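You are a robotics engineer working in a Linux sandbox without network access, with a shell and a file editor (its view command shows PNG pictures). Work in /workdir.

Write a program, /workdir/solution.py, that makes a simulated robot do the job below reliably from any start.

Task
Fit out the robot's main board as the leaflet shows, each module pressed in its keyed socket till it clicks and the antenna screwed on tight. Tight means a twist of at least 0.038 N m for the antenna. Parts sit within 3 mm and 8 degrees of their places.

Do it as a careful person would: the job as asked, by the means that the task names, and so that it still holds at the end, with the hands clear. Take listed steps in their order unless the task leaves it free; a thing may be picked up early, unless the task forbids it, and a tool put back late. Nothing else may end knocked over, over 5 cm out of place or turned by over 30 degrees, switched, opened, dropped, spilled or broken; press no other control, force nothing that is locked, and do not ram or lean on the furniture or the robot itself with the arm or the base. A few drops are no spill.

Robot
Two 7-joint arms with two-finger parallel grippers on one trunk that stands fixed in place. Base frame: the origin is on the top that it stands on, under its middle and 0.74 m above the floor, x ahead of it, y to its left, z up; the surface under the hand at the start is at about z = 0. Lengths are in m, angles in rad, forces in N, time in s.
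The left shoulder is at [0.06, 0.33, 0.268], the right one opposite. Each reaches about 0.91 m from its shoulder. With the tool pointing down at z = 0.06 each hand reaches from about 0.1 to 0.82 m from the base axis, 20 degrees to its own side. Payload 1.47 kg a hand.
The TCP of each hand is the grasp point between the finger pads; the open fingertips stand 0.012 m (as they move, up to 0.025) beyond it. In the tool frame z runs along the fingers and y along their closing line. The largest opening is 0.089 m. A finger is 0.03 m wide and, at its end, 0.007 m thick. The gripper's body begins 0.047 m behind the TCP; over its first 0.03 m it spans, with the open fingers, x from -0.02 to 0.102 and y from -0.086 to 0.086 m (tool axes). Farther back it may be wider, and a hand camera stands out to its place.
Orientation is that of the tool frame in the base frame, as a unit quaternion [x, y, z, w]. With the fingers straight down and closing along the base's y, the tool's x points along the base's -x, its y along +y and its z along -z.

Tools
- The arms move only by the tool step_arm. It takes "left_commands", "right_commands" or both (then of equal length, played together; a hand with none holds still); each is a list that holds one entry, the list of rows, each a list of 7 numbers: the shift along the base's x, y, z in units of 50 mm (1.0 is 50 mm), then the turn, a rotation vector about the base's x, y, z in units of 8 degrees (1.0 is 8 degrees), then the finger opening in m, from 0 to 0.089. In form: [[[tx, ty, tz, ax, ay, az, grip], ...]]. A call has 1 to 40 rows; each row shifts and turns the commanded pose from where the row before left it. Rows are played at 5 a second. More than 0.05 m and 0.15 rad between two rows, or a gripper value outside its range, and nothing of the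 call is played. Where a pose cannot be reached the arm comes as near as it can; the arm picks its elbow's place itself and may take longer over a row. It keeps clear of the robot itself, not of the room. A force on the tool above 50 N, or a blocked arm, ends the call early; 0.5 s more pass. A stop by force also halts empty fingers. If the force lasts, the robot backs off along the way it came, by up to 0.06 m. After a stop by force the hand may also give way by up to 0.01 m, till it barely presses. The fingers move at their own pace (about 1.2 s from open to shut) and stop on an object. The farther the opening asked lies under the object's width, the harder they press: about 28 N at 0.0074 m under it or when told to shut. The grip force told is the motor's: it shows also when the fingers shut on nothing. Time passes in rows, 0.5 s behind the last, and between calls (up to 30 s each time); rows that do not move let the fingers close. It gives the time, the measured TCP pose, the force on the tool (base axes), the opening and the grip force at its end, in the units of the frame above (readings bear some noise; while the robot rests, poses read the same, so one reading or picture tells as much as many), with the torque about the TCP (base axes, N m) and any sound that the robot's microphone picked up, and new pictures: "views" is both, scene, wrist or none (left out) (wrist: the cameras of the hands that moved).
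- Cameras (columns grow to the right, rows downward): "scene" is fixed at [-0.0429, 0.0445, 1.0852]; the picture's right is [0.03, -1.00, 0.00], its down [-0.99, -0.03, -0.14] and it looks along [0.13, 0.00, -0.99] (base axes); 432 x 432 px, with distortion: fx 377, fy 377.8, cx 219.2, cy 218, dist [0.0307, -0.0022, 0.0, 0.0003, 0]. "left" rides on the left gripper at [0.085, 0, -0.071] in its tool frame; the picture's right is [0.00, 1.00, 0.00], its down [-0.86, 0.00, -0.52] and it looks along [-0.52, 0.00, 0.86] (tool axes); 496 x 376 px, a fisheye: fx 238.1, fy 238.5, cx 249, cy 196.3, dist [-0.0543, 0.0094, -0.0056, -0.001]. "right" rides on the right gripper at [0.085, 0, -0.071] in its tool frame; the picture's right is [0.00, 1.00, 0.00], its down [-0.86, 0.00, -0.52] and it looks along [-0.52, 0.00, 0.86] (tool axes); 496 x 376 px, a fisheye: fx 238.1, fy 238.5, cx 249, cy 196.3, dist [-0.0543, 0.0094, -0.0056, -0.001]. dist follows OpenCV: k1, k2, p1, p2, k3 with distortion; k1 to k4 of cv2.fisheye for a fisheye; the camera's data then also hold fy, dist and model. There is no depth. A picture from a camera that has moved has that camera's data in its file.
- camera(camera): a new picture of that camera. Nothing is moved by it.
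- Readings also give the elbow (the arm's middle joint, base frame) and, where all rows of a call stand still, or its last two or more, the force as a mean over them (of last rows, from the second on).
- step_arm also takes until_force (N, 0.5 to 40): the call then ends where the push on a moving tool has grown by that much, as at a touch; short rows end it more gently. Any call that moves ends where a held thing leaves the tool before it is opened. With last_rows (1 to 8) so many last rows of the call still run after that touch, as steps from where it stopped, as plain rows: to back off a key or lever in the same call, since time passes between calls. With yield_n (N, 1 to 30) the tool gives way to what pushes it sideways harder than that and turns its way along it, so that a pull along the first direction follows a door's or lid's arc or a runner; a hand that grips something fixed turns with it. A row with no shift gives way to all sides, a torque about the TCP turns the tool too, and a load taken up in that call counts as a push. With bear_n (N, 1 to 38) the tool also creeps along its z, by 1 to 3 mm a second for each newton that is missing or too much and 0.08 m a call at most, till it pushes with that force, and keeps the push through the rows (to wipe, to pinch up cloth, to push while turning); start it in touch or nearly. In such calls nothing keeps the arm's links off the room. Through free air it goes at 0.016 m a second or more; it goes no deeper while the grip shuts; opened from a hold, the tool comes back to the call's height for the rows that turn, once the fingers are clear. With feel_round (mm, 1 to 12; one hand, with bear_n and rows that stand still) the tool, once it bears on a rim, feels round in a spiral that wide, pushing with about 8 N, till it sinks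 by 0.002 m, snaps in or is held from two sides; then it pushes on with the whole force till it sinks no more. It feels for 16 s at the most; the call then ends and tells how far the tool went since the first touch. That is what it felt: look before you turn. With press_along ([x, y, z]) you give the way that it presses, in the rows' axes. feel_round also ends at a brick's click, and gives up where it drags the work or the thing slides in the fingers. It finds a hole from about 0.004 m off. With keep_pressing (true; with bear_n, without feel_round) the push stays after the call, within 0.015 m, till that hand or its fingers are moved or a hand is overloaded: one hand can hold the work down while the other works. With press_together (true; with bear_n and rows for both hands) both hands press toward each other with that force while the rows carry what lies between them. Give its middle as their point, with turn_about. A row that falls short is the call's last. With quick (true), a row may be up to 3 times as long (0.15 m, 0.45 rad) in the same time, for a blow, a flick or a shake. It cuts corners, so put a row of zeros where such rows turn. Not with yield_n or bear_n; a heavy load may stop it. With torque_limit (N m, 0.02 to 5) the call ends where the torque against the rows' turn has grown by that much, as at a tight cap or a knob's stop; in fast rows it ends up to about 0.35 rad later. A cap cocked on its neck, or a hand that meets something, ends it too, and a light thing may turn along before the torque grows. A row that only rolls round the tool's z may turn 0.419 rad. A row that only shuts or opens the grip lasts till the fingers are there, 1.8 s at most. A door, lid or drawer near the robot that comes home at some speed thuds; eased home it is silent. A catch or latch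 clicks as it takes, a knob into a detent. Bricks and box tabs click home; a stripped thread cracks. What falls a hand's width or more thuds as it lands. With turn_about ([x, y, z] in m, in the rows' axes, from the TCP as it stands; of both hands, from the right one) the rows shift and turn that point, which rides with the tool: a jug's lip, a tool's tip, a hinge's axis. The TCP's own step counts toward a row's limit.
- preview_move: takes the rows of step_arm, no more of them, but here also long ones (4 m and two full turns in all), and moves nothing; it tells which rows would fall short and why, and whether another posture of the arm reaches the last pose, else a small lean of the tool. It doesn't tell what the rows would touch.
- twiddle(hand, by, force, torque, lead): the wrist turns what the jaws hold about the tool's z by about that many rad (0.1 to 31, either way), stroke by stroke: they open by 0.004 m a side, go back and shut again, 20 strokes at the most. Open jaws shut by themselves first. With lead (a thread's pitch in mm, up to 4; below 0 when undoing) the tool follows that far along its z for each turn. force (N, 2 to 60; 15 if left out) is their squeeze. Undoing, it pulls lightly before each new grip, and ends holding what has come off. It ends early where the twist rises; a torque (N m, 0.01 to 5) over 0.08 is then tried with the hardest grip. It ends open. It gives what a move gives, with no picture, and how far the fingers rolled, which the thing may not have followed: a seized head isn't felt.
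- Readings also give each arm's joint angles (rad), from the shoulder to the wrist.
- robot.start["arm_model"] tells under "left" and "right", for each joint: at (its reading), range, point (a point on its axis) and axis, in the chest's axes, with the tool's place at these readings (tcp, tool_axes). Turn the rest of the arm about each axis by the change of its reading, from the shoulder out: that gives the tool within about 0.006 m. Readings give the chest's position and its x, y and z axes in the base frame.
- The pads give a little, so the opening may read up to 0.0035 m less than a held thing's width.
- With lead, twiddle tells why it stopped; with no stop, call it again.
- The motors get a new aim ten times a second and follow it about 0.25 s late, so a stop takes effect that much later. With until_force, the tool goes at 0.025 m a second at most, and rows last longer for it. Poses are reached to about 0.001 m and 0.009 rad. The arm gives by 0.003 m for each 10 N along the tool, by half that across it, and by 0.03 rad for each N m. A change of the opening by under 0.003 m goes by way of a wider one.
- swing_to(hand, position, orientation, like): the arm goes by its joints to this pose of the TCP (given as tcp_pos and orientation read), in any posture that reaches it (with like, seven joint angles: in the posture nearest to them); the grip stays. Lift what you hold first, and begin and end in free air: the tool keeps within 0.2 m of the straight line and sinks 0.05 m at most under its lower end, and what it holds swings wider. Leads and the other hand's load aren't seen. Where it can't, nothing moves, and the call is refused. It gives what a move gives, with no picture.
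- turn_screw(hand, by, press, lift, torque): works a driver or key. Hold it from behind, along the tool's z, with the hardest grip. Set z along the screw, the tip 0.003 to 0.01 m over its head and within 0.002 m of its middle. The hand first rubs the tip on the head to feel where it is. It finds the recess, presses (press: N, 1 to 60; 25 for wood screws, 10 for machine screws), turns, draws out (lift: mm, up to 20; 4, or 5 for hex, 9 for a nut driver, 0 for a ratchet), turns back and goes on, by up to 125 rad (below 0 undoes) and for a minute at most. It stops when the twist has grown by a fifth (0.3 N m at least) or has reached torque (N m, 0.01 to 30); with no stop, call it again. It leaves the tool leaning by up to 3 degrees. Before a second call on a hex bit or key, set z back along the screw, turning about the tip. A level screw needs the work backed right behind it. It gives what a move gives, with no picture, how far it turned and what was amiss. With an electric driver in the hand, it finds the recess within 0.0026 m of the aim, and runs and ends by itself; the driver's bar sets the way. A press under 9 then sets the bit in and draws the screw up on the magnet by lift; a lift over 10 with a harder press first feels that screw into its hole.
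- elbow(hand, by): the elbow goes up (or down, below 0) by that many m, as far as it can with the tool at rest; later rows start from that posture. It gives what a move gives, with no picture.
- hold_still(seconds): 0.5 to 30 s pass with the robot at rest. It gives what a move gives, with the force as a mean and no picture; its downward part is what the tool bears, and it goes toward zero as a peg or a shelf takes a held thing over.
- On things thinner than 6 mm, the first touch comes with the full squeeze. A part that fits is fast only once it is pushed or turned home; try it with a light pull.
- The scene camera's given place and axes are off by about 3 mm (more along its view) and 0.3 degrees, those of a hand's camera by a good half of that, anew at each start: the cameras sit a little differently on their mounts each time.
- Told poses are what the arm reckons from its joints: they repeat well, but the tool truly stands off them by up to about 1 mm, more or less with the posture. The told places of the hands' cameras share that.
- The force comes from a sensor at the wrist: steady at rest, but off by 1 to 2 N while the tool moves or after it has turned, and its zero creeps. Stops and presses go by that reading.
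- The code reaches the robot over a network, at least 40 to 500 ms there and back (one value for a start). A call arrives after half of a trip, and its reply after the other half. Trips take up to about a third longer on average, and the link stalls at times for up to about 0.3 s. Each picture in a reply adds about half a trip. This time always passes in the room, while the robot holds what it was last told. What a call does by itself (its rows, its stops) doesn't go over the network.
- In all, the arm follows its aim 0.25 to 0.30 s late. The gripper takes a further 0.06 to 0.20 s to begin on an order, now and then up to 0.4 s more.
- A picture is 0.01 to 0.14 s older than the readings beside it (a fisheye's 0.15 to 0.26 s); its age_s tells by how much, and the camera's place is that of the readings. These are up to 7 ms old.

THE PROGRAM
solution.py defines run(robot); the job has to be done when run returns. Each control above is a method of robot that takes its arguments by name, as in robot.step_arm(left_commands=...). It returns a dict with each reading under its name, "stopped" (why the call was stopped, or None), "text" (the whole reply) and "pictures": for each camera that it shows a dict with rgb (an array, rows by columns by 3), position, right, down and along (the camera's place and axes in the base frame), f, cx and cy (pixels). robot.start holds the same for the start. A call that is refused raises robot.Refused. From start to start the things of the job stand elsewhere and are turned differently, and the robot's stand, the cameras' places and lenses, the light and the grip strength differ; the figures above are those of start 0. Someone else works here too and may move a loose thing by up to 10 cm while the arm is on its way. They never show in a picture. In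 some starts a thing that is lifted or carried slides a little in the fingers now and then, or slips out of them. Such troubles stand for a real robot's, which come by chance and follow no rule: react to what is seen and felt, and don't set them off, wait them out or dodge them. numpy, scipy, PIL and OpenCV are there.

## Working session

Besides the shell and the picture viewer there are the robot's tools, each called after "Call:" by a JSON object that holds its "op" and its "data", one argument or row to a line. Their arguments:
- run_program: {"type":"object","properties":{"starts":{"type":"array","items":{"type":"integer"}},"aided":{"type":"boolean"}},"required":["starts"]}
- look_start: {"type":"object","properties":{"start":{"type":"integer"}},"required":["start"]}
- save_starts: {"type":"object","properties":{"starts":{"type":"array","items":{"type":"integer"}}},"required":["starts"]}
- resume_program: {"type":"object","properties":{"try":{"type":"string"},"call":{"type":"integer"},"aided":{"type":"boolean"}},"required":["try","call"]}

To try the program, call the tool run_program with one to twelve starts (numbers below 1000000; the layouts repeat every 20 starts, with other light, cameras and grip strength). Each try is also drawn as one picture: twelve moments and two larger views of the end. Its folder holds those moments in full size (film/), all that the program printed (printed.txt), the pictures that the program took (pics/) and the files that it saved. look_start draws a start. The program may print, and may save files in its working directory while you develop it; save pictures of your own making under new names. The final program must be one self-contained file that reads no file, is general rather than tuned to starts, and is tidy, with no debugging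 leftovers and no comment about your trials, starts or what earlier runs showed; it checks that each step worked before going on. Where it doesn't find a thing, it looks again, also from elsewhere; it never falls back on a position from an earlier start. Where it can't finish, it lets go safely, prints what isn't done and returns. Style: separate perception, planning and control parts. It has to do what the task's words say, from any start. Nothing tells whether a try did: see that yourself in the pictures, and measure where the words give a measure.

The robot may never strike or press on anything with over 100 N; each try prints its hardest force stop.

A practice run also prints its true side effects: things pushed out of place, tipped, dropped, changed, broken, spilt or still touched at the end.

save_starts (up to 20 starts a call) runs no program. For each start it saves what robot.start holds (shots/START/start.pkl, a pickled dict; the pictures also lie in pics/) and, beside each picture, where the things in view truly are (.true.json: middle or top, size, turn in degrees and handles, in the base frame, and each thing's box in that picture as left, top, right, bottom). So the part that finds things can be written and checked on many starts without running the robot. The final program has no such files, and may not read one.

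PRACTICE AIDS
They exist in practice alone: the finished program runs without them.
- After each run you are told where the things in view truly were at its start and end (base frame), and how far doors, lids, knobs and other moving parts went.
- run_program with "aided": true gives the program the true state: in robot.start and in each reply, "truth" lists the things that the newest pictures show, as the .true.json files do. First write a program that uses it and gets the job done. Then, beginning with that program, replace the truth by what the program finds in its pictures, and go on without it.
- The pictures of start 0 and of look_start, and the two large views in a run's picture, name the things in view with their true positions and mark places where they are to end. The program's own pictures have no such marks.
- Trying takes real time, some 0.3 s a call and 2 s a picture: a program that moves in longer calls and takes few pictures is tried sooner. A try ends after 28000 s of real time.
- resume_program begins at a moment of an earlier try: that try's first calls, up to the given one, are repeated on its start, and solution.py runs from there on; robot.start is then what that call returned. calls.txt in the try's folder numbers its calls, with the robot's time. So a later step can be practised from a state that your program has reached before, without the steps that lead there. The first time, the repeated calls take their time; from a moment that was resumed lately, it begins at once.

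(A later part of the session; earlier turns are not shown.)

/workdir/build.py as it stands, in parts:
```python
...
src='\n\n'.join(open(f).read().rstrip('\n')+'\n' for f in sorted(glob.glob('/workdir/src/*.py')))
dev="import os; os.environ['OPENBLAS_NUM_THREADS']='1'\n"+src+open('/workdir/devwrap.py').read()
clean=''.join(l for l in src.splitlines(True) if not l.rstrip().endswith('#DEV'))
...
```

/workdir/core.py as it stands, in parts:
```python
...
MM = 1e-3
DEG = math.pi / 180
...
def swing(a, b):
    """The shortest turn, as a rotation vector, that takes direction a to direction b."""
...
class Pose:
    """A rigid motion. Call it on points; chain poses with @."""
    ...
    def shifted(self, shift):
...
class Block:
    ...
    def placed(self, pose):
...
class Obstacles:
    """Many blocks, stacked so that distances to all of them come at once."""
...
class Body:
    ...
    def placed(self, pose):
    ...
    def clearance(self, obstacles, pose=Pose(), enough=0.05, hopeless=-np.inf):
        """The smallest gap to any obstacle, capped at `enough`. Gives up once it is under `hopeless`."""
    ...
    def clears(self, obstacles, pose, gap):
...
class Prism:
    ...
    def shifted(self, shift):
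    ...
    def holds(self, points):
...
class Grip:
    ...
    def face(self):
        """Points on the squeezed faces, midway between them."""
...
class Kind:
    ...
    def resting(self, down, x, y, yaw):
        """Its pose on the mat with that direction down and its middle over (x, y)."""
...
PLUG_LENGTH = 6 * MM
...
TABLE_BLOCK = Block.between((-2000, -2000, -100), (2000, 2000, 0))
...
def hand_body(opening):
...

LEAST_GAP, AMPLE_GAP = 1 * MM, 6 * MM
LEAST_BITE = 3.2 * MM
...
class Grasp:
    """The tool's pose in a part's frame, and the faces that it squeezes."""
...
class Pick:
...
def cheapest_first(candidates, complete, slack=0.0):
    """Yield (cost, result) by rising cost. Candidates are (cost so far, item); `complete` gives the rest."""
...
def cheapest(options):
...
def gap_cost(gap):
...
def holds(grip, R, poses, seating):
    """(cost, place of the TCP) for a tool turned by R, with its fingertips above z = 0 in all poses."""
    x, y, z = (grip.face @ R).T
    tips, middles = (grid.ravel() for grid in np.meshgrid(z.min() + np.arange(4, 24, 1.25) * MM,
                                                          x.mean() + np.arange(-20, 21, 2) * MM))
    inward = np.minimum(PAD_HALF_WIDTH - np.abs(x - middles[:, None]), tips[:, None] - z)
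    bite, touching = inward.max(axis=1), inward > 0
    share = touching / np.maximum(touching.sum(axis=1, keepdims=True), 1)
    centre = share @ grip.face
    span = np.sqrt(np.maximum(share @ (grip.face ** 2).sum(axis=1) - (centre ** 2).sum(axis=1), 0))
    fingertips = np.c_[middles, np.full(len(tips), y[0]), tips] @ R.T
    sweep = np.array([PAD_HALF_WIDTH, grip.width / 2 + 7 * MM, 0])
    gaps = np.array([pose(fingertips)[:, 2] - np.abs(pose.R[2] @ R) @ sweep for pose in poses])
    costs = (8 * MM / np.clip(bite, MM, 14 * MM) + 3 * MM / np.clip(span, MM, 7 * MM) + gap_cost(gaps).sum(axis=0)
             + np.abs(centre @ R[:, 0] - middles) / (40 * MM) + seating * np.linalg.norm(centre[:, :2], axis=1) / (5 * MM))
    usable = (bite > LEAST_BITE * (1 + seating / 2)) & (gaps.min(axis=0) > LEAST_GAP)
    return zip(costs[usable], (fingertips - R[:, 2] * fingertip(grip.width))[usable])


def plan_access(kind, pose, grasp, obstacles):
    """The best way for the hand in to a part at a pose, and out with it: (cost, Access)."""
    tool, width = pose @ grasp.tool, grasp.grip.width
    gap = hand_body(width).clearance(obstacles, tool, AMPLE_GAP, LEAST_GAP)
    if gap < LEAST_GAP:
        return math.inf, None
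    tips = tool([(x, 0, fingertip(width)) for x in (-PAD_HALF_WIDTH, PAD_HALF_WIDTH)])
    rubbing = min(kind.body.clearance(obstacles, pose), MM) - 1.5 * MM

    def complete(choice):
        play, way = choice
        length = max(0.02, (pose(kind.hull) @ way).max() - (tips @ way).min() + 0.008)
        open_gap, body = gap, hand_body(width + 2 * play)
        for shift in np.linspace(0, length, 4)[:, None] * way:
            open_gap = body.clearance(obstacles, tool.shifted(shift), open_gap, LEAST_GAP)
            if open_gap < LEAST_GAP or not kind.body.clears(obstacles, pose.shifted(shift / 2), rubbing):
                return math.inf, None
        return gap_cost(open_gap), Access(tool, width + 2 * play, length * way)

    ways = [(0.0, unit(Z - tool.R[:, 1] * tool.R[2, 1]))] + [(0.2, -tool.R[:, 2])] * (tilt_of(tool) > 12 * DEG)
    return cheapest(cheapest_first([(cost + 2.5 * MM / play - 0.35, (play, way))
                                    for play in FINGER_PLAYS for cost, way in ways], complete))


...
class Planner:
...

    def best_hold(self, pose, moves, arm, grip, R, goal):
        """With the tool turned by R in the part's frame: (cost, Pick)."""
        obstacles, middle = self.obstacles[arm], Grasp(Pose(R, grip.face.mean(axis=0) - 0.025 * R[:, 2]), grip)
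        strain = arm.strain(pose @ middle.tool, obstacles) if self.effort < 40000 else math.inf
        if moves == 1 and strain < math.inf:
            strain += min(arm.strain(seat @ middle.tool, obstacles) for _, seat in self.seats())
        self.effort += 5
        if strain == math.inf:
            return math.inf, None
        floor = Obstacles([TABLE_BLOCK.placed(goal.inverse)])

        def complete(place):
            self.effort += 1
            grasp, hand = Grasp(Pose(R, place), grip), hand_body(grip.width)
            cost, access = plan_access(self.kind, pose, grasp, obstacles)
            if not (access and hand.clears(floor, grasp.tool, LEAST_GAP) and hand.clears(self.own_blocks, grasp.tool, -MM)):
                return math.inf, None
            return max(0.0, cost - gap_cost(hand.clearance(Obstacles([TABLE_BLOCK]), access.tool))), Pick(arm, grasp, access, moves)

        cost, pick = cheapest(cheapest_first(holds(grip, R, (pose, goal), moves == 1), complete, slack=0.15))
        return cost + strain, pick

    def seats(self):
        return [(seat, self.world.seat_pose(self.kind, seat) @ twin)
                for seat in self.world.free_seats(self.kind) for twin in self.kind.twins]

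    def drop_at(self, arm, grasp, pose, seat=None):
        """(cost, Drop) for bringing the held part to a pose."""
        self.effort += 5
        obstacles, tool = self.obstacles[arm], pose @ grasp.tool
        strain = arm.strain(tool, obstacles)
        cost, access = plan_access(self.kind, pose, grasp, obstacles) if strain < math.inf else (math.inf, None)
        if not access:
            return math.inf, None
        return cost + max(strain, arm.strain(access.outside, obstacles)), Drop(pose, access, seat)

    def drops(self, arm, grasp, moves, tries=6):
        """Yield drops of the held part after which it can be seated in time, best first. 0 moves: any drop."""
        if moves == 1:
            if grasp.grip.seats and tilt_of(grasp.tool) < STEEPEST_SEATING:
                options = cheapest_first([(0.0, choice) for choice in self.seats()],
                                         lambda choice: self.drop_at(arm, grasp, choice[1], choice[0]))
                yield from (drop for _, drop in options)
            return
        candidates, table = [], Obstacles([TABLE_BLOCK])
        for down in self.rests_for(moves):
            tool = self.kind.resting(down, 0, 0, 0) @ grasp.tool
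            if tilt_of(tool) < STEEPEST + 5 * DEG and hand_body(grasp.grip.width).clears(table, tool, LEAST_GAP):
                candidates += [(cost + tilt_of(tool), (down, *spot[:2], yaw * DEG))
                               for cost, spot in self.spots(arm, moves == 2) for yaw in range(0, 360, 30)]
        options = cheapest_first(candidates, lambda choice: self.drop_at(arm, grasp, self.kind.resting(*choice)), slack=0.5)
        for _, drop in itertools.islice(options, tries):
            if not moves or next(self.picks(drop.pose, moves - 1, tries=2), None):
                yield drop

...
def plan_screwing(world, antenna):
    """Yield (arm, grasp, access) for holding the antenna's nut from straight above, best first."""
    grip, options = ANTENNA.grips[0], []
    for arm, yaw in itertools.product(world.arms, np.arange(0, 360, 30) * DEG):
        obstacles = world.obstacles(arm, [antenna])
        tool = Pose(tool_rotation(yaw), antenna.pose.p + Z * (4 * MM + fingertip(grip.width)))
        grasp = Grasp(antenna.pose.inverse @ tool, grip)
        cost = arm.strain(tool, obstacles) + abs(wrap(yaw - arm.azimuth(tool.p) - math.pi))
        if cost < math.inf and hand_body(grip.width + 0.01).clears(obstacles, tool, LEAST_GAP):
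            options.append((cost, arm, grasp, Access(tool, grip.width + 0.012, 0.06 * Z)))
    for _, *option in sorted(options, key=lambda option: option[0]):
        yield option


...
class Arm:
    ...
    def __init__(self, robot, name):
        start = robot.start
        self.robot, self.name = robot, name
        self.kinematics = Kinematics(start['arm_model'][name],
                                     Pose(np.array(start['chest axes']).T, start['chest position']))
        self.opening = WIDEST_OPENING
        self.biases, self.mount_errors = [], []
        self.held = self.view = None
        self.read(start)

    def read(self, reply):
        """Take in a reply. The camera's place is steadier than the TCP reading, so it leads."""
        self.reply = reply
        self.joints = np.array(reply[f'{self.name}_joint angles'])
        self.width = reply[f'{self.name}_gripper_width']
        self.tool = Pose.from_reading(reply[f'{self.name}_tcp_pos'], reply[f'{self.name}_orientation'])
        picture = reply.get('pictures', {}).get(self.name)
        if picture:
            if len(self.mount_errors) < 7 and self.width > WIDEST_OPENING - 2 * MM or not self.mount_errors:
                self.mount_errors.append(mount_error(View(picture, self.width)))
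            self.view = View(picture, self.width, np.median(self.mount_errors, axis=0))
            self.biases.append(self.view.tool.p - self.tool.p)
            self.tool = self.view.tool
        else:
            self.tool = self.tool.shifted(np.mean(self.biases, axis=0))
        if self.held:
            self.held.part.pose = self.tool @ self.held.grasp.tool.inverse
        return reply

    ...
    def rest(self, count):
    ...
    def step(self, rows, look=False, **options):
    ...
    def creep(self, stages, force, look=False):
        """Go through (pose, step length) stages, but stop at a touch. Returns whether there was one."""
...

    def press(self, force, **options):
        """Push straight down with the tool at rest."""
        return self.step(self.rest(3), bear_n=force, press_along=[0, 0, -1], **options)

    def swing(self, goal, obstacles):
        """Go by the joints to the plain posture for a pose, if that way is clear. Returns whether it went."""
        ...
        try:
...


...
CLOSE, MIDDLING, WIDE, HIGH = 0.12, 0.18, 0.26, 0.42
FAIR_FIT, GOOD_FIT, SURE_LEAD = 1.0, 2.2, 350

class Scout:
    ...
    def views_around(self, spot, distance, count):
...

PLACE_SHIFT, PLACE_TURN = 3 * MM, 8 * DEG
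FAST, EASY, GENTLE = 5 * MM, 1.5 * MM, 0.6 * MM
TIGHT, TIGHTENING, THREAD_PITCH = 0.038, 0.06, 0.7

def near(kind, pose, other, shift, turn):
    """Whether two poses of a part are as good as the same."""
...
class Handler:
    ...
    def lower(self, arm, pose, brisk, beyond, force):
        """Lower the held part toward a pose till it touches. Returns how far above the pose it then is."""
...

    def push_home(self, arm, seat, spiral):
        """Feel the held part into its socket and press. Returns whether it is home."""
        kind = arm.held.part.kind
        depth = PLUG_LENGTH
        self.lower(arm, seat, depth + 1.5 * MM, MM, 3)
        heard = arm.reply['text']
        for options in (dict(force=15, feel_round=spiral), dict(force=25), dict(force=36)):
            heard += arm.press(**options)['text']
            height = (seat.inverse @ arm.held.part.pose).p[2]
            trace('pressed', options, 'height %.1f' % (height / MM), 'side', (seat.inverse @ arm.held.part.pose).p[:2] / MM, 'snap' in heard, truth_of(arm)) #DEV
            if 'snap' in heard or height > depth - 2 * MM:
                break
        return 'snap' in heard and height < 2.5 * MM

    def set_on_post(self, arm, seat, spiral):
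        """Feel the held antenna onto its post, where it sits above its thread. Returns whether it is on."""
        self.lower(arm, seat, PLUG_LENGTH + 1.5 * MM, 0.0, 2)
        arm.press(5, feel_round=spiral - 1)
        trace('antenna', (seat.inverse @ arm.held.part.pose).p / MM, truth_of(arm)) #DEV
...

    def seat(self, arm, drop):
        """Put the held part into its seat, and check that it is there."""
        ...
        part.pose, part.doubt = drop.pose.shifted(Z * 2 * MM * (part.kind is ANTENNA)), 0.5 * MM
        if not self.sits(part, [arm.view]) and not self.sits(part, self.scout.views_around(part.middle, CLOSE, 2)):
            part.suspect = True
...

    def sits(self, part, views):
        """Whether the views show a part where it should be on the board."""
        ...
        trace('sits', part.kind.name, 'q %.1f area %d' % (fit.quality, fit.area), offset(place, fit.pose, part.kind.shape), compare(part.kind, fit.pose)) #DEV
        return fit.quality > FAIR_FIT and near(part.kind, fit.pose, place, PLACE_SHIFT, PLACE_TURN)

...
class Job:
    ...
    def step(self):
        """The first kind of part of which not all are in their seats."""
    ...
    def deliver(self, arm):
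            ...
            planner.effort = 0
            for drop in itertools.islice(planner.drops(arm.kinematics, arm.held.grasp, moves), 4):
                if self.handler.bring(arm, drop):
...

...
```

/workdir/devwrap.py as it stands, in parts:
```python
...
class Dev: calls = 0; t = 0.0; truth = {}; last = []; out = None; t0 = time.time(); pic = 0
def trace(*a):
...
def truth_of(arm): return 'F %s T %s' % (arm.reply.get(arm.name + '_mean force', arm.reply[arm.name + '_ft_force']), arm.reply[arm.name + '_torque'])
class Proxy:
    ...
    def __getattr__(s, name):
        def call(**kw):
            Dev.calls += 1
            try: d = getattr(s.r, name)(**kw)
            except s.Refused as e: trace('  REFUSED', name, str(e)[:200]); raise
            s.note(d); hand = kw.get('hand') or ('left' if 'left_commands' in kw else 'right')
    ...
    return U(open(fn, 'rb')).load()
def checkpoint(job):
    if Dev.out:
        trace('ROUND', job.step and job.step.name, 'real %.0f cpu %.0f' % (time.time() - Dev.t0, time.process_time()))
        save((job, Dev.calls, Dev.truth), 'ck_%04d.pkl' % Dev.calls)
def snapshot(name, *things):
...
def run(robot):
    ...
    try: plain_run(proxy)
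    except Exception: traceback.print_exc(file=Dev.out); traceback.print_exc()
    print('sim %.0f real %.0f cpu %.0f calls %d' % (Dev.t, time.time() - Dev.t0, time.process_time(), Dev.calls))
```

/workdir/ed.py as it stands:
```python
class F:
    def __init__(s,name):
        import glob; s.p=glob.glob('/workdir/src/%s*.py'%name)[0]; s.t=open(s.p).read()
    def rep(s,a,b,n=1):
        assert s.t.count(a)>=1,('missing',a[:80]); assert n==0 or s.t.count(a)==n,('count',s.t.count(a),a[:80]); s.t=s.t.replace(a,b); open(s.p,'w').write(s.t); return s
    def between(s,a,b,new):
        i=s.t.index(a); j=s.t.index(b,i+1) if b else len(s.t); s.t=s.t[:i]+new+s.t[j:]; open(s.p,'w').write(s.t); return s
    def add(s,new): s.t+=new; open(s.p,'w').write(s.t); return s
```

```bash
cd /workdir; python3 - <<'E'
from ed import F
a=F('70')
a.rep("self.held = self.view = None\n", "self.held = self.view = None\n        self.clicks = 0\n")
a.rep("        self.reply = reply\n", "        self.reply = reply\n        self.clicks += 'snap' in reply['text']\n")
a.between("    def press(self", "    def swing(self", '''    def feel(self, force, spiral):
        """Bear down and feel round for a hole; once in it, press with that force."""
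        if not self.step(self.rest(3), bear_n=force, press_along=[0, 0, -1], feel_round=spiral)['stopped']:
            self.relax()

    def push(self, force):
        """Push straight down up to that force."""
        if not self.creep([(self.tool.shifted(-Z * (4 + 0.6 * force) * MM), MM)], force):
            self.relax()

    def relax(self):
        """Under a load the commanded pose lies beyond the true one; a stop by force brings it back."""
        self.creep([(self.tool.shifted(Z * 4 * MM), 0.5 * MM)], 2)

''')
h=F('80')
h.rep("TIGHT, TIGHTENING, THREAD_PITCH = 0.038, 0.06, 0.7","TIGHTENING, THREAD_PITCH = 0.06, 0.7")
h.rep("PLACE_SHIFT, PLACE_TURN = 3 * MM, 8 * DEG\n","")
h.between("    def push_home(", "    def set_on_post(", '''    def push_home(self, arm, seat, spiral):
        """Feel the held part into its socket and press. Returns whether it has clicked."""
        clicks = arm.clicks
        self.lower(arm, seat, PLUG_LENGTH + 1.5 * MM, MM, 3)
        if arm.clicks == clicks:
            arm.feel(20, spiral)
        for force in (20, 32):
            trace('pressed', (seat.inverse @ arm.held.part.pose).p / MM, arm.clicks > clicks, truth_of(arm)) if force == 20 or arm.clicks == clicks else None #DEV
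            if arm.clicks == clicks and (seat.inverse @ arm.held.part.pose).p[2] < 3 * MM:
                arm.push(force)
        return arm.clicks > clicks

''')
h.rep("arm.press(5, feel_round=spiral - 1)","arm.feel(5, spiral - 1)")
h.rep('''        if not self.sits(part, [arm.view]) and not self.sits(part, self.scout.views_around(part.middle, CLOSE, 2)):''',
      '''        if not self.sits(part, [arm.view]) and not self.sits(part, self.scout.views_around(part.middle, CLOSE, 2)):''')
h.rep("        return fit.quality > FAIR_FIT and near(part.kind, fit.pose, place, PLACE_SHIFT, PLACE_TURN)","        return fit.quality > FAINT_FIT and near(part.kind, fit.pose, place, 4 * MM, 8 * DEG)")
F('78').rep("FAIR_FIT, GOOD_FIT, SURE_LEAD = 1.0, 2.2, 350","FAINT_FIT, GOOD_FIT, SURE_LEAD = -0.6, 2.2, 350")
g=F('55')
g.rep("LEAST_GAP, AMPLE_GAP = 1 * MM, 6 * MM","LEAST_GAP, PLANNED_GAP, AMPLE_GAP = 0.4 * MM, 1.2 * MM, 6 * MM")
g.rep("gaps.min(axis=0) > LEAST_GAP)","gaps.min(axis=0) > PLANNED_GAP)")
g.rep("def plan_access(kind, pose, grasp, obstacles):","def plan_access(kind, pose, grasp, obstacles, least=PLANNED_GAP):")
g.rep("""tool, AMPLE_GAP, LEAST_GAP)
    if gap < LEAST_GAP:""","""tool, AMPLE_GAP, least)
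    if gap < least:""")
g.rep("open_gap, LEAST_GAP)\n            if open_gap < LEAST_GAP or","open_gap, least)\n            if open_gap < least or")
g.between("    def best_hold(", "    def seats(", '''    def best_hold(self, pose, moves, arm, grip, R, goal):
        """With the tool turned by R in the part's frame: (cost, Pick)."""
        obstacles, middle = self.obstacles[arm], Pose(R, grip.face.mean(axis=0) - 0.025 * R[:, 2])
        strain = arm.strain(pose @ middle, obstacles) if self.effort < 40000 else math.inf
        seats = []
        if moves == 1 and strain < math.inf:
            strains = [(arm.strain(seat @ middle, obstacles), seat) for _, seat in self.seats()]
            seats = [seat for cost, seat in sorted(strains, key=lambda pair: pair[0]) if cost < math.inf]
            strain += min(cost for cost, _ in strains)
        self.effort += 5
        if strain == math.inf:
            return math.inf, None
        hand, floor = hand_body(grip.width), Obstacles([TABLE_BLOCK.placed(goal.inverse)])

        def complete(place):
            self.effort += 1
            grasp = Grasp(Pose(R, place), grip)
            cost, access = plan_access(self.kind, pose, grasp, obstacles)
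            if not (access and hand.clears(floor, grasp.tool, PLANNED_GAP) and hand.clears(self.own_blocks, grasp.tool, -MM)):
                return math.inf, None
            cost = max(0.0, cost - gap_cost(hand.clearance(Obstacles([TABLE_BLOCK]), access.tool)))
            if seats:
                self.effort += 2
                costs = (plan_access(self.kind, seat, grasp, obstacles)[0] for seat in seats)
                cost += next((cost for cost in costs if cost < math.inf), math.inf)
            return cost, Pick(arm, grasp, access, moves)

        cost, pick = cheapest(cheapest_first(holds(grip, R, (pose, goal), moves == 1), complete, slack=0.25))
        return cost + strain, pick

''')
g.rep("def drop_at(self, arm, grasp, pose, seat=None):","def drop_at(self, arm, grasp, gap, pose, seat=None):")
g.rep("plan_access(self.kind, pose, grasp, obstacles) if strain < math.inf","plan_access(self.kind, pose, grasp, obstacles, gap) if strain < math.inf")
g.rep("def drops(self, arm, grasp, moves, tries=6):","def drops(self, arm, grasp, moves, gap=PLANNED_GAP, tries=6):")
g.rep("self.drop_at(arm, grasp, choice[1], choice[0])","self.drop_at(arm, grasp, gap, choice[1], choice[0])")
g.rep("clears(table, tool, LEAST_GAP)","clears(table, tool, gap)")
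g.rep("self.drop_at(arm, grasp, self.kind.resting(*choice))","self.drop_at(arm, grasp, gap, self.kind.resting(*choice))")
g.rep("clears(obstacles, tool, LEAST_GAP):\n            options","clears(obstacles, tool, PLANNED_GAP):\n            options")
F('90').rep("planner.drops(arm.kinematics, arm.held.grasp, moves)","planner.drops(arm.kinematics, arm.held.grasp, moves, LEAST_GAP)")
s=open('devwrap.py').read()
s=s.replace("            Dev.calls += 1\n","            Dev.calls += 1\n            if Dev.t > Dev.cap or time.time() - Dev.t0 > 1.5 * Dev.cap or os.path.exists('/workdir/STOP'): raise TimeoutError('dev cap')\n").replace("pic = 0","pic = 0; cap = 1700")
s=s.replace("    except Exception: traceback.print_exc(file=Dev.out); traceback.print_exc()","    except TimeoutError: print('DEV CAP')\n    except Exception: traceback.print_exc(file=Dev.out); traceback.print_exc()")
s=s.replace("def checkpoint(job):\n    if Dev.out:\n","def checkpoint(job):\n    if Dev.out:\n        Dev.setbacks = getattr(Dev, 'setbacks', 0)\n")
s=s.replace("        Dev.setbacks = getattr(Dev, 'setbacks', 0)\n","")
open('devwrap.py','w').write(s)
E
python3 build.py dev; cat t8.py; time python3 t8.py 0 3 2>&1 | cut -c1-170 | tail -32
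```

```text
2537 lines
from ds import *
from core import *
import time,sys
np.set_printoptions(precision=3,suppress=True,linewidth=220)
import os
def world_for(ri):
    fn=f'w{ri}.pkl'; D=load(RUNS[ri]); W=world_of(D)
    if not os.path.exists(fn):
        calibrated(D); vs=[l['view'] for l in D['log'] if l['tag'] in('rise','high','survey')]
        W.bench=find_bench(W,vs[:5]); W.leaflet=find_leaflet(W,vs[:5]); W.table=find_table(W,vs)
        W.parts.append(Part(ANTENNA,W.bench@Pose(p=ANTENNA_PIN))); find_parts(W,vs)
        if W.missing(): find_parts(W,vs)
        F=[f for f in pickle.load(open('f1.pkl','rb'))+pickle.load(open('f2.pkl','rb')) if f['run']==ri and f['ok']]
        for p in W.parts:
            for f in F:
                if f['name']==p.kind.name and norm(p.middle-f['truth']['centre'])<0.01: p.pose=settled(W,p.kind,Pose(f['R'],f['p']),[p])
        pickle.dump((W.bench,W.leaflet,W.table,[(p.kind.name,p.pose) for p in W.parts]),open(fn,'wb'))
    W.bench,W.leaflet,W.table,ps=pickle.load(open(fn,'rb')); K={k.name:k for k in STEPS}
    W.parts=[Part(K[n],p,doubt=0.0005) for n,p in ps]; W.bench=Pose.flat(*W.bench.p[:2],W.bench.yaw)
    return W
if __name__=='__main__':
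  for ri in map(int,sys.argv[1:]):
    W=world_for(ri); print(RUNS[ri],W.bench.p)
    for k in STEPS:
        for p in W.loose(k):
            while p.seat is None:
                t=time.time(); P=Planner(W,p); pick=next(P.plans(range(1,5)),None)
                if not pick: print('  NOPLAN',k.name,p.middle,'t %.1f'%(time.time()-t)); W.parts.remove(p); break
                drop=next(P.drops(pick.arm,pick.grasp,pick.moves)); a=pick.access
                if pick.moves>1 or time.time()-t>1 or tilt_of(a.tool)>.1: print('  %-9s %s tilt %3.0f: %s moves %d axis %d tilts %.0f/%.0f gap %.1f/%.1f play %.1f -> %s tilt %.0f t %.1f'%(k.name[:9],p.middle,angle_between(p.pose.R[:,2],Z)/DEG,'LR'[W.arms.index(pick.arm)],pick.moves,pick.grasp.grip.axis,tilt_of(a.tool)/DEG,tilt_of(drop.access.tool)/DEG,*[hand_body(x.opening).clearance(P.obstacles[pick.arm],x.tool)/MM for x in (a,drop.access)],(a.opening-pick.grasp.grip.width)/2/MM,drop.pose.p,angle_between(drop.pose.R[:,2],Z)/DEG,time.time()-t))
                p.pose,p.seat=drop.pose,drop.seat
016_start1 [ 0.329 -0.05   0.   ]
  fuse      [0.427 0.112 0.004] tilt  88: L moves 4 axis 0 tilts 9/10 gap 2.4/4.0 play 4.5 -> [0.42  0.406 0.004] tilt 90 t 1.7
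  fuse      [0.42  0.42  0.004] tilt  90: R moves 3 axis 0 tilts 55/35 gap 3.1/4.8 play 7.0 -> [ 0.5   -0.38   0.028] tilt 180 t 0.4
  fuse      [ 0.5   -0.38   0.014] tilt 180: R moves 2 axis 1 tilts 45/45 gap 4.1/7.5 play 7.0 -> [ 0.5   -0.394  0.014] tilt 90 t 0.3
  fuse      [ 0.5   -0.38   0.015] tilt  90: L moves 1 axis 1 tilts 60/30 gap 3.9/7.8 play 7.0 -> [ 0.269 -0.014  0.027] tilt 0 t 0.1
  driver ca [0.226 0.252 0.007] tilt  92: R moves 3 axis 1 tilts 3/5 gap 3.3/5.9 play 7.0 -> [ 0.482 -0.39   0.005] tilt 90 t 0.8
  driver ca [ 0.5   -0.38   0.006] tilt  90: R moves 2 axis 1 tilts 30/60 gap 3.9/12.7 play 7.0 -> [ 0.5  -0.38 -0.  ] tilt 0 t 0.4
  driver ca [0.313 0.07  0.023] tilt   8: R moves 1 axis 0 tilts 8/0 gap 10.6/8.5 play 7.0 -> [ 0.304 -0.114  0.027] tilt 0 t 0.0
  radio mod [ 0.201 -0.237  0.011] tilt 134: R moves 3 axis 1 tilts 24/18 gap 6.1/7.1 play 7.0 -> [ 0.374 -0.491  0.011] tilt 92 t 1.3
  radio mod [ 0.38  -0.48   0.011] tilt  92: R moves 2 axis 1 tilts 32/60 gap 5.3/3.9 play 7.0 -> [ 0.5  -0.48 -0.  ] tilt 0 t 0.6
  antenna   [ 0.301 -0.349  0.038] tilt   0: R moves 1 axis 0 tilts 5/5 gap 4.8/6.1 play 7.0 -> [ 0.341 -0.05   0.067] tilt 0 t 1.3
016_start6 [ 0.328 -0.051  0.   ]
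  processor [ 0.164 -0.258  0.014] tilt   0: L moves 1 axis 1 tilts 15/15 gap 6.3/9.1 play 7.0 -> [ 0.332 -0.051  0.027] tilt 0 t 0.1
  fuse      [0.431 0.214 0.005] tilt  90: R moves 3 axis 0 tilts 60/30 gap 2.7/6.0 play 7.0 -> [ 0.46  -0.46   0.028] tilt 180 t 0.4
  fuse      [ 0.46  -0.46   0.014] tilt 180: R moves 2 axis 1 tilts 45/45 gap 4.1/7.5 play 7.0 -> [ 0.46  -0.474  0.014] tilt 90 t 0.4
  fuse      [ 0.46  -0.46   0.015] tilt  90: R moves 1 axis 1 tilts 60/30 gap 3.9/7.6 play 7.0 -> [ 0.268 -0.015  0.027] tilt 0 t 0.2
  capacitor [ 0.195 -0.003  0.012] tilt  91: R moves 2 axis 0 tilts 34/60 gap 1.6/12.0 play 7.0 -> [ 0.46 -0.46 -0.  ] tilt 0 t 1.0
  driver ca [0.163 0.294 0.021] tilt   0: L moves 1 axis 0 tilts 30/30 gap 14.3/11.0 play 7.0 -> [0.354 0.013 0.027] tilt 0 t 0.8
  driver ca [0.145 0.202 0.021] tilt   0: R moves 1 axis 0 tilts 25/25 gap 8.6/13.0 play 7.0 -> [0.304 0.013 0.027] tilt 0 t 0.7
  antenna   [ 0.3   -0.35   0.039] tilt   0: R moves 1 axis 0 tilts 5/5 gap 5.7/5.9 play 7.0 -> [ 0.34  -0.051  0.067] tilt 0 t 1.1
real	0m13.683s
user	0m13.494s
sys	0m0.141s
```

Call:
{"op": "run_program", "data": {
  "starts": [9,12,6,15],
  "aided": true
}}

```text
start 9: the program ran to its end; ended at 829 s after 291 calls; force stops 0; side effects: none; picture: runs/029_start9/film.png
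truly, at the start (base frame, m): gyro module middle [0.393, -0.079, 0.008], turned 95.0 degrees; processor board middle [0.504, -0.228, 0.013], turned 95.0 degrees; fuse middle [0.091, 0.189, 0.014], turned -119.0 degrees; fuse middle [0.461, 0.206, 0.014], turned -135.0 degrees; relay middle [0.253, -0.098, 0.018], turned -95.0 degrees; capacitor middle [0.164, -0.107, 0.023], turned -83.0 degrees; capacitor middle [0.183, 0.034, 0.023], turned -39.0 degrees; driver card middle [0.523, 0.341, 0.021], turned 15.0 degrees; driver card middle [0.467, 0.098, 0.021], turned -172.0 degrees; driver card middle [0.195, 0.126, 0.021], turned 102.0 degrees; driver card middle [0.129, 0.139, 0.021], turned 35.0 degrees; radio module middle [0.479, -0.026, 0.013], turned -85.0 degrees; antenna middle [0.302, -0.249, 0.038], turned -90.0 degrees; leaflet middle [0.636, 0.063, 0.133], turned -98.0 degrees
truly, at the end (base frame, m): processor board middle [0.334, 0.05, 0.04], turned -90.0 degrees; fuse middle [0.27, 0.086, 0.04], turned -90.0 degrees; fuse middle [0.27, 0.05, 0.04], turned -90.0 degrees; relay middle [0.272, 0.015, 0.041], turned -90.0 degrees; capacitor middle [0.394, 0.026, 0.05], turned -90.0 degrees; capacitor middle [0.394, 0.074, 0.05], turned -89.0 degrees; driver card middle [0.305, -0.014, 0.047], turned -90.0 degrees; driver card middle [0.355, -0.014, 0.047], turned -90.0 degrees; driver card middle [0.355, 0.114, 0.047], turned -89.0 degrees; driver card middle [0.305, 0.114, 0.047], turned -90.0 degrees; radio module middle [0.342, 0.05, 0.06], turned -93.0 degrees; antenna middle [0.342, 0.05, 0.094], turned 69.0 degrees
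The gyro module is in its place.
The processor board is in its place.
The relay is in its place.
The fuse is in its place.
The fuse is in its place.
The capacitor is in its place.
The capacitor is in its place.
The driver card is in its place.
The driver card is in its place.
The driver card is in its place.
The driver card is in its place.
The radio module is in its place.
The antenna is in its place.
The main board is fitted out.
sim 829 real 840 cpu 69 calls 291

start 12: the program ran to its end; ended at 361 s after 130 calls; force stops 0; side effects: mod fuse is still touched; picture: runs/029_start12/film.png
truly, at the start (base frame, m): gyro module middle [0.379, -0.189, 0.012], turned -52.0 degrees; processor board middle [0.159, -0.429, 0.013], turned -68.0 degrees; fuse middle [0.192, 0.075, 0.014], turned 5.0 degrees; fuse middle [0.2, 0.013, 0.014], turned -161.0 degrees; relay middle [0.499, -0.188, 0.014], turned -4.0 degrees; capacitor middle [0.539, -0.373, 0.023], turned -116.0 degrees; capacitor middle [0.2, -0.254, 0.023], turned -102.0 degrees; driver card middle [0.291, 0.072, 0.021], turned -115.0 degrees; driver card middle [0.154, 0.147, 0.021], turned -119.0 degrees; driver card middle [0.448, 0.067, 0.021], turned 29.0 degrees; driver card middle [0.352, 0.327, 0.021], turned 50.0 degrees; radio module middle [0.152, -0.089, 0.013], turned 100.0 degrees; antenna middle [0.302, -0.349, 0.038], turned -90.0 degrees; leaflet middle [0.599, 0.056, 0.133], turned -86.0 degrees
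truly, at the end (base frame, m): gyro module middle [0.334, -0.05, 0.034], turned -90.0 degrees; processor board middle [0.334, -0.05, 0.04], turned -90.0 degrees; fuse middle [0.27, -0.051, 0.064], turned -91.0 degrees; fuse middle [0.27, -0.014, 0.041], turned -90.0 degrees; relay middle [0.272, -0.086, 0.041], turned -90.0 degrees; capacitor middle [0.539, -0.373, 0.023], turned -116.0 degrees; capacitor middle [0.2, -0.254, 0.023], turned -102.0 degrees; driver card middle [0.291, 0.072, 0.021], turned -115.0 degrees; driver card middle [0.154, 0.147, 0.021], turned -119.0 degrees; driver card middle [0.448, 0.067, 0.021], turned 29.0 degrees; radio module middle [0.152, -0.089, 0.013], turned 100.0 degrees; antenna middle [0.302, -0.349, 0.038], turned -90.0 degrees; leaflet middle [0.599, 0.056, 0.133], turned -86.0 degrees
The gyro module is in its place.
The processor board is in its place.
The relay is in its place.
The fuse is in its place.
Setback: the fuse does not go into its socket.
Setback: there is nowhere to bring the fuse.
Setback: there is nowhere to bring the fuse.
Setback: there is nowhere to bring the fuse.
Setback: there is nowhere to bring the fuse.
Setback: there is nowhere to bring the fuse.
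Setback: there is nowhere to bring the fuse.
Setback: there is nowhere to bring the fuse.
Setback: there is nowhere to bring the fuse.
Setback: there is nowhere to bring the fuse.
Setback: there is nowhere to bring the fuse.
Setback: there is nowhere to bring the fuse.
Setback: there is nowhere to bring the fuse.
Setback: there is nowhere to bring the fuse.
Setback: there is nowhere to bring the fuse.
Giving up: too many tries at the same step.
Not done: 1 x fuse, 2 x capacitor, 4 x driver card, 1 x radio module, 1 x antenna, tightening the antenna.
sim 360 real 370 cpu 38 calls 130

start 6: the program ran to its end; ended at 992 s after 366 calls; force stops 0; side effects: none; picture: runs/029_start6/film.png
truly, at the start (base frame, m): gyro module middle [0.5, 0.219, 0.008], turned 159.0 degrees; processor board middle [0.164, -0.257, 0.013], turned -126.0 degrees; fuse middle [0.43, 0.214, 0.004], turned 92.0 degrees; fuse middle [0.481, 0.302, 0.014], turned -21.0 degrees; relay middle [0.479, -0.184, 0.014], turned -171.0 degrees; capacitor middle [0.195, -0.003, 0.012], turned 56.0 degrees; capacitor middle [0.283, -0.435, 0.023], turned 94.0 degrees; driver card middle [0.144, 0.203, 0.021], turned 137.0 degrees; driver card middle [0.163, 0.294, 0.021], turned -87.0 degrees; driver card middle [0.218, 0.102, 0.021], turned 157.0 degrees; driver card middle [0.205, 0.245, 0.021], turned 20.0 degrees; radio module middle [0.462, -0.096, 0.013], turned 115.0 degrees; antenna middle [0.302, -0.349, 0.038], turned -90.0 degrees; leaflet middle [0.634, -0.051, 0.133], turned -95.0 degrees
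truly, at the end (base frame, m): processor board middle [0.334, -0.05, 0.04], turned -90.0 degrees; fuse middle [0.27, -0.014, 0.04], turned -91.0 degrees; fuse middle [0.27, -0.05, 0.04], turned -90.0 degrees; relay middle [0.273, -0.086, 0.041], turned -90.0 degrees; capacitor middle [0.394, -0.074, 0.05], turned -90.0 degrees; capacitor middle [0.394, -0.026, 0.05], turned -86.0 degrees; driver card middle [0.355, -0.114, 0.047], turned -90.0 degrees; driver card middle [0.306, -0.113, 0.048], turned -89.0 degrees; driver card middle [0.356, 0.013, 0.048], turned -90.0 degrees; driver card middle [0.305, 0.014, 0.047], turned -90.0 degrees; radio module middle [0.342, -0.05, 0.06], turned -93.0 degrees; antenna middle [0.342, -0.05, 0.094], turned 166.0 degrees
The gyro module is in its place.
Setback: the processor board has slipped out of the fingers.
Setback: the processor board has slid in the fingers.
The processor board is in its place.
The relay is in its place.
The fuse is in its place.
The fuse is in its place.
The capacitor is in its place.
The capacitor is in its place.
The driver card is in its place.
The driver card is in its place.
The driver card is in its place.
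The driver card is in its place.
The radio module is in its place.
The antenna is in its place.
The main board is fitted out.
sim 992 real 1008 cpu 102 calls 366

start 15: the program ran to its end; ended at 875 s after 311 calls; force stops 0; side effects: none; picture: runs/029_start15/film.png
truly, at the start (base frame, m): gyro module middle [0.381, 0.17, 0.008], turned 35.0 degrees; processor board middle [0.38, -0.489, 0.013], turned -84.0 degrees; fuse middle [0.337, 0.296, 0.014], turned -19.0 degrees; fuse middle [0.278, 0.284, 0.014], turned 81.0 degrees; relay middle [0.376, -0.221, 0.014], turned 57.0 degrees; capacitor middle [0.442, -0.281, 0.023], turned 120.0 degrees; capacitor middle [0.381, 0.037, 0.023], turned -134.0 degrees; driver card middle [0.192, 0.039, 0.023], turned -90.0 degrees; driver card middle [0.261, 0.038, 0.025], turned 103.0 degrees; driver card middle [0.347, 0.25, 0.023], turned -16.0 degrees; driver card middle [0.12, -0.106, 0.021], turned -82.0 degrees; radio module middle [0.187, -0.416, 0.013], turned -75.0 degrees; antenna middle [0.252, -0.399, 0.038], turned -90.0 degrees; leaflet middle [0.537, -0.017, 0.133], turned -93.0 degrees
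truly, at the end (base frame, m): processor board middle [0.284, -0.1, 0.04], turned -90.0 degrees; fuse middle [0.22, -0.064, 0.041], turned -90.0 degrees; fuse middle [0.22, -0.1, 0.04], turned 90.0 degrees; relay middle [0.222, -0.136, 0.041], turned -90.0 degrees; capacitor middle [0.344, -0.124, 0.05], turned -89.0 degrees; capacitor middle [0.344, -0.076, 0.05], turned -90.0 degrees; driver card middle [0.305, -0.164, 0.047], turned -90.0 degrees; driver card middle [0.256, -0.164, 0.048], turned -90.0 degrees; driver card middle [0.256, -0.037, 0.048], turned -90.0 degrees; driver card middle [0.305, -0.035, 0.048], turned -90.0 degrees; radio module middle [0.292, -0.1, 0.06], turned -92.0 degrees; antenna middle [0.292, -0.1, 0.094], turned 8.0 degrees
The gyro module is in its place.
The processor board is in its place.
The relay is in its place.
The fuse is in its place.
The fuse is in its place.
The capacitor is in its place.
The capacitor is in its place.
The driver card is in its place.
The driver card is in its place.
The driver card is in its place.
The driver card is in its place.
The radio module is in its place.
The antenna is in its place.
The main board is fitted out.
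sim 875 real 902 cpu 88 calls 311
```

```bash
cd /workdir; grep -v "preview" runs/029_start12/trace.txt | awk '$1>=108 && $1<=131' | cut -c1-260 | head -48; echo; grep -v "preview" runs/029_start9/trace.txt | tail -42 | cut -c1-260
```

```text
 108  270.6    . step_arm r 12  [191.6  -2.8  52.6] w 0.0223 PIC 
 108  270.6 go right [ 0.1908 -0.003   0.0525] legs [10] twist 0.16
 108  270.6 examine fuse q 4.8 lead 1106 [False False] at 0.193 0.076 0.015 tilt 8 TRUE-EST(-1.1 -0.8 -1.3 tilt 0 yaw 0.9)
 108  270.6       bare driver card share 0.13 of 1226, gain 2.6
 108  270.6       bare driver card share 0.76 of 20, gain -3.9
 108  270.6       bare radio module share 0.13 of 428, gain 2.3
 108  270.6 PICK fuse right moves 1 axis 1 tilt 8 opening 0.022 tcp [0.19   0.0746 0.0386]
 110  278.7    . step_arm r 30  [191.5  72.7  65.5] w 0.0223 PIC 
 110  278.7 go right [0.19   0.0735 0.0658] legs [2 23 1] twist 0.29
 110  278.7 sight fuse False (mm -0.0 -0.2 -0.1 deg -0.0 0.0 0.2) at 0.193 0.076 0.015 tilt 8 TRUE-EST(-1.1 -0.6 -1.2 tilt 0 yaw 0.7)
 110  278.7       bare driver card share 0.11 of 3647, gain 2.7
 111  282.2    . step_arm r 11 {'until_force': 7} [190.9  74.4  38.1] w 0.0223 PIC 
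 111  282.2 sight fuse False (mm -0.0 0.0 -0.0 deg -0.0 0.0 0.2) at 0.193 0.076 0.015 tilt 8 TRUE-EST(-1.1 -0.6 -1.1 tilt 0 yaw 0.5)
 112  284.4    . step_arm r 2  [190.9  74.4  38.2] w 0.0084  
 113  286.2    . step_arm r 5  [190.7  73.1  66. ] w 0.0084 PIC 
 113  286.2 held firm 3149 slid 3346 swung 3832 area 1088 (mm -0.2 -0.1 -0.2 deg 0.0 0.0 -0.0) (mm -0.1 -0.1 1.8 deg 0.0 -0.0 -0.0) (mm 2.7 -0.1 3.7 deg 0.0 33.1 -0.0)
 113  286.2 sight_held fuse q 2.9 at 0.193 0.075 0.041 tilt 8 TRUE-EST(-0.7 -0.6 0.8 tilt 3 yaw 0.5)
 113  286.2 ROUND fuse real 286 cpu 37
 113  286.2 DROP fuse seat 1 tilt 0 part tilt 0 [ 0.2708 -0.0511  0.0282]
 115  291.5    . step_arm r 19  [270.8 -51.7  89.3] w 0.0084 PIC 
 115  291.5 go right [ 0.2708 -0.0516  0.0893] legs [1 13 1] twist 0.15
 115  291.5 held firm 3304 slid 3443 swung 3670 area 1069 (mm -0.0 -0.4 -0.0 deg 0.0 -0.0 -0.0) (mm -0.0 -0.3 0.4 deg 0.0 0.0 -0.0) (mm 1.5 -0.4 -0.3 deg -0.0 10.4 -0.0)
 115  291.5 sight_held fuse q 2.8 at 0.270 -0.051 0.064 tilt 0 TRUE-EST(1.1 0.7 0.8 tilt 8 yaw -0.0)
 115  291.5 bench (mm -1.1 2.3 -0.3 deg 0.0 0.0 0.0)
 116  296.2    . step_arm r 22 {'until_force': 3} [271.  -49.6  70.6] w 0.0084  [stopped in row 17 (right hand): force]
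 117  304.3    . step_arm r 3 {'bear_n': 20, 'feel_round': 3} [268.4 -48.3  68.9] w 0.0084  [the right tool went since the first touch: [-0.0028, 0.0008, -0.0013] stopped in row 3 (right hand): it sank and bears again, or is held from two sides]
 117  304.3 pressed [-1.7628 -0.6561  1.933 ] False F [-1.2, -1.52, 7.8] T [-0.02, 0.0, 0.0]
 118  307.2    . step_arm r 16 {'until_force': 20} [268.5 -47.9  68.9] w 0.0084  [stopped in row 10 (right hand): force]
 118  307.2 pressed [-2.3829 -0.4448  1.9416] False F [-0.3, 0.4, 1.5] T [0.02, 0.01, 0.01]
 119  311.1    . step_arm r 24 {'until_force': 32} [268.4 -48.1  67.3] w 0.0084  [stopped in row 16 (right hand): force]
 120  312.7    . step_arm r 4  [267.7 -48.1  89.2] w 0.0084 PIC 
 120  312.7 held firm 3168 slid 3106 swung 3254 area 1060 (mm -0.1 0.1 -0.1 deg -0.0 0.0 0.0) (mm -0.1 0.1 -0.7 deg 0.0 0.0 0.0) (mm 2.4 -0.1 -3.9 deg 0.0 19.5 -0.0)
 120  312.7 sight_held fuse q 2.7 at 0.268 -0.047 0.064 tilt 3 TRUE-EST(0.3 -0.0 2.7 tilt 11 yaw 0.8)
 120  312.7 bench (mm -1.1 2.6 -0.4 deg 0.0 -0.0 0.0)
 121  317.6    . step_arm r 22 {'until_force': 3} [270.7 -49.7  69.4] w 0.0084  [stopped in row 18 (right hand): force]
 122  326.4    . step_arm r 3 {'bear_n': 20, 'feel_round': 4} [268.7 -52.   65.3] w 0.0084  [the right tool went since the first touch: [-0.0019, -0.0024, -0.0011] stopped in row 3 (right hand): it sank and bears again, or is held from two sides]
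 122  326.4 pressed [ 3.0269 -0.4321 -1.546 ] False F [-1.18, -1.74, 8.14] T [0.03, 0.03, 0.0]
 123  328.9    . step_arm r 16 {'until_force': 20} [268.8 -52.   65.2] w 0.0084  [stopped in row 9 (right hand): force]
 123  328.9 pressed [ 3.0267 -0.3316 -1.646 ] False F [-0.1, -0.4, 1.1] T [-0.01, 0.01, 0.0]
 124  332.5    . step_arm r 24 {'until_force': 32} [269.1 -51.9  64.8] w 0.0084  [stopped in row 14 (right hand): force]
 125  334.1    . step_arm r 4  [268.2 -51.8  86.9] w 0.0084 PIC 
 125  334.1 held firm 3445 slid 3410 swung 3728 area 1062 (mm -0.0 0.1 -0.0 deg -0.0 0.0 0.0) (mm -0.1 0.0 -1.6 deg -0.0 -0.0 0.0) (mm 1.9 -0.0 -2.7 deg -0.0 13.2 0.0)
 125  334.1 sight_held fuse q 3.0 at 0.268 -0.051 0.062 tilt 2 TRUE-EST(0.9 -0.1 2.1 tilt 10 yaw 0.7)
 125  334.1 bench (mm -1.2 2.5 -0.4 deg -0.0 -0.0 0.0)
 126  339.7    . step_arm r 21 {'until_force': 3} [270.5 -50.1  66.6] w 0.0084  [stopped in row 21 (right hand): force]
 127  352.5    . step_arm r 3 {'bear_n': 20, 'feel_round': 5} [269.8 -52.2  64.9] w 0.0084  [the right tool went since the first touch: [-0.0007, -0.0023, -0.0013] stopped in row 3 (right hand): it sank and bears again, or is held from two sides]
 127  352.5 pressed [ 2.8034 -0.4648 -1.904 ] False F [-1.39, -1.62, 9.0] T [0.01, 0.03, 0.01]
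 128  355.2    . step_arm r 16 {'until_force': 20} [269.8 -52.1  64.8] w 0.0084  [stopped in row 9 (right hand): force]

 267  672.1 sight antenna False (mm -0.2 0.1 0.1 deg -0.0 0.1 -0.0) at 0.302 -0.248 0.039 tilt 1 TRUE-EST(-0.0 -1.3 -0.9 tilt 0 yaw -109.6)
 268  674.0    . step_arm l 2  [ 302.6 -248.7   38.1] w 0.0127  
 269  676.0    . step_arm l 7  [ 301.7 -248.8   98.4] w 0.0127 PIC 
 269  676.0 held firm 6288 slid 6280 swung 6216 area 1859 (mm 0.0 0.1 0.0 deg 0.1 0.0 -0.0) (mm -0.0 0.1 0.1 deg 0.1 -0.0 -0.0) (mm 2.5 -0.1 1.2 deg -0.2 -7.8 0.0)
 269  676.0 sight_held antenna q 3.2 at 0.301 -0.248 0.099 tilt 1 TRUE-EST(0.1 -1.1 -0.9 tilt 0 yaw -109.7)
 269  676.0 ROUND antenna real 687 cpu 67
 269  676.0 DROP antenna seat 0 tilt 0 part tilt 0 [0.3414 0.0511 0.0679]
 271  681.8    . step_arm l 23  [341.6  51.3 154.4] w 0.0127 PIC 
 271  681.8 go left [0.3414 0.0515 0.156 ] legs [21] twist 0.43
 271  681.8 held firm 5267 slid 5274 swung 5274 area 1853 (mm -0.1 0.1 -0.0 deg -0.3 -0.0 0.0) (mm -0.0 0.1 -0.1 deg -0.3 -0.0 0.0) (mm -1.3 0.2 -0.2 deg -0.1 3.4 0.0)
 271  681.8 sight_held antenna q 2.7 at 0.341 0.052 0.155 tilt 0 TRUE-EST(-0.1 -0.7 -1.4 tilt 1 yaw -109.8)
 271  681.8 bench (mm 0.8 0.8 -0.1 deg -0.0 -0.0 0.0)
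 272  686.8    . step_arm l 27 {'until_force': 2} [342.6  51.4  99.5] w 0.0127  [stopped in row 20 (left hand): force]
 273  692.5    . step_arm l 3 {'bear_n': 5, 'feel_round': 2} [343.2  50.6  96.5] w 0.0127  [the left tool went since the first touch: [0.0006, -0.0006, -0.0002] stopped in row 3 (left hand): it sank and bears again, or is held from two sides]
 273  692.5 antenna [-0.0086  1.1295  2.0214] F [-0.62, -1.28, 4.75] T [0.05, -0.04, 0.0]
 274  693.7    . step_arm l 2  [343.2  50.6  96.5] w 0.0269  
 275  695.9    . step_arm l 8  [343.1  51.  157.1] w 0.0271 PIC 
 275  695.9 sits antenna q 2.1 area 782 (mm 0.4 -0.8 -0.0 deg -0.6 0.7 -0.0) at 0.343 0.051 0.097 tilt 1 TRUE-EST(0.4 -1.5 -0.2 tilt 1 yaw -109.0)
 275  695.9 ROUND None real 717 cpu 68
 277  700.4    . step_arm l 17  [237.3 710.2 328.7] w 0.0269  
 277  700.4 go left [0.2373 0.7107 0.33  ] legs [16] twist 1.46
 278  702.9    . swing_to l   [237.1 710.6 328.3] w 0.0271  
 280  708.1    . step_arm r 22  [340.4  51.2 159.7] w 0.0247 PIC 
 280  708.1 go right [0.3414 0.0511 0.159 ] legs [20] twist 1.19
 280  708.1 sight antenna False (mm 1.8 -2.4 1.2 deg -0.0 0.0 0.0) at 0.343 0.049 0.099 tilt 0 TRUE-EST(-0.2 1.2 -1.6 tilt 1 yaw -108.9)
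 281  712.6    . step_arm r 18 {'until_force': 7} [342.3  49.6 100.3] w 0.0247 PIC 
 281  712.6 sight antenna False (mm -0.6 -0.3 -1.6 deg -0.0 0.0 -0.0) at 0.343 0.048 0.097 tilt 0 TRUE-EST(0.3 1.5 -0.0 tilt 1 yaw -108.9)
 282  741.3    . twiddle r  {'by': 6.283185307179586} [341.4  48.7 100.3] w 0.0192  [fingers rolled: 6.283 strokes: 4]
 282  741.3 twiddle F [0.01, 0.1, -0.05] T [0.0, 0.02, 0.0]
 283  768.6    . twiddle r  {'by': 6.283185307179586} [341.6  49.   99.6] w 0.0192  [fingers rolled: 6.283 strokes: 4]
 283  768.6 twiddle F [-0.14, 0.05, -0.09] T [0.0, -0.01, -0.01]
 284  796.1    . twiddle r  {'by': 6.283185307179586} [341.9  48.9  99.2] w 0.0192  [fingers rolled: 6.283 strokes: 4]
 284  796.1 twiddle F [-0.34, 0.18, -0.06] T [0.0, -0.04, 0.0]
 285  807.8    . twiddle r  {'by': 6.283185307179586} [341.9  49.2  99.4] w 0.0192  [fingers rolled: 0.035 strokes: 2 stopped: the twist at the wrist rose to the torque asked for]
 285  807.8 twiddle F [-0.23, -0.01, -0.08] T [0.0, -0.03, 0.0]
 286  819.1    . twiddle r  {'by': 6.283185307179586} [342.1  49.3  99.3] w 0.0192  [fingers rolled: 0.035 strokes: 2 stopped: the twist at the wrist rose to the torque asked for]
 286  819.1 twiddle F [-0.31, -0.08, 0.02] T [0.01, -0.04, 0.0]
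 287  820.4    . step_arm r 2  [342.2  49.4  99.2] w 0.0252  
 288  822.6    . step_arm r 8  [341.5  49.6 159.4] w 0.0252 PIC 
 290  827.2    . step_arm r 19  [ 237.3 -710.5  329.7] w 0.0252  
 290  827.2 go right [ 0.2375 -0.7106  0.33  ] legs [18] twist 0.65
 291  828.8    . swing_to r   [ 237.8 -710.5  329.9] w 0.0252  
```

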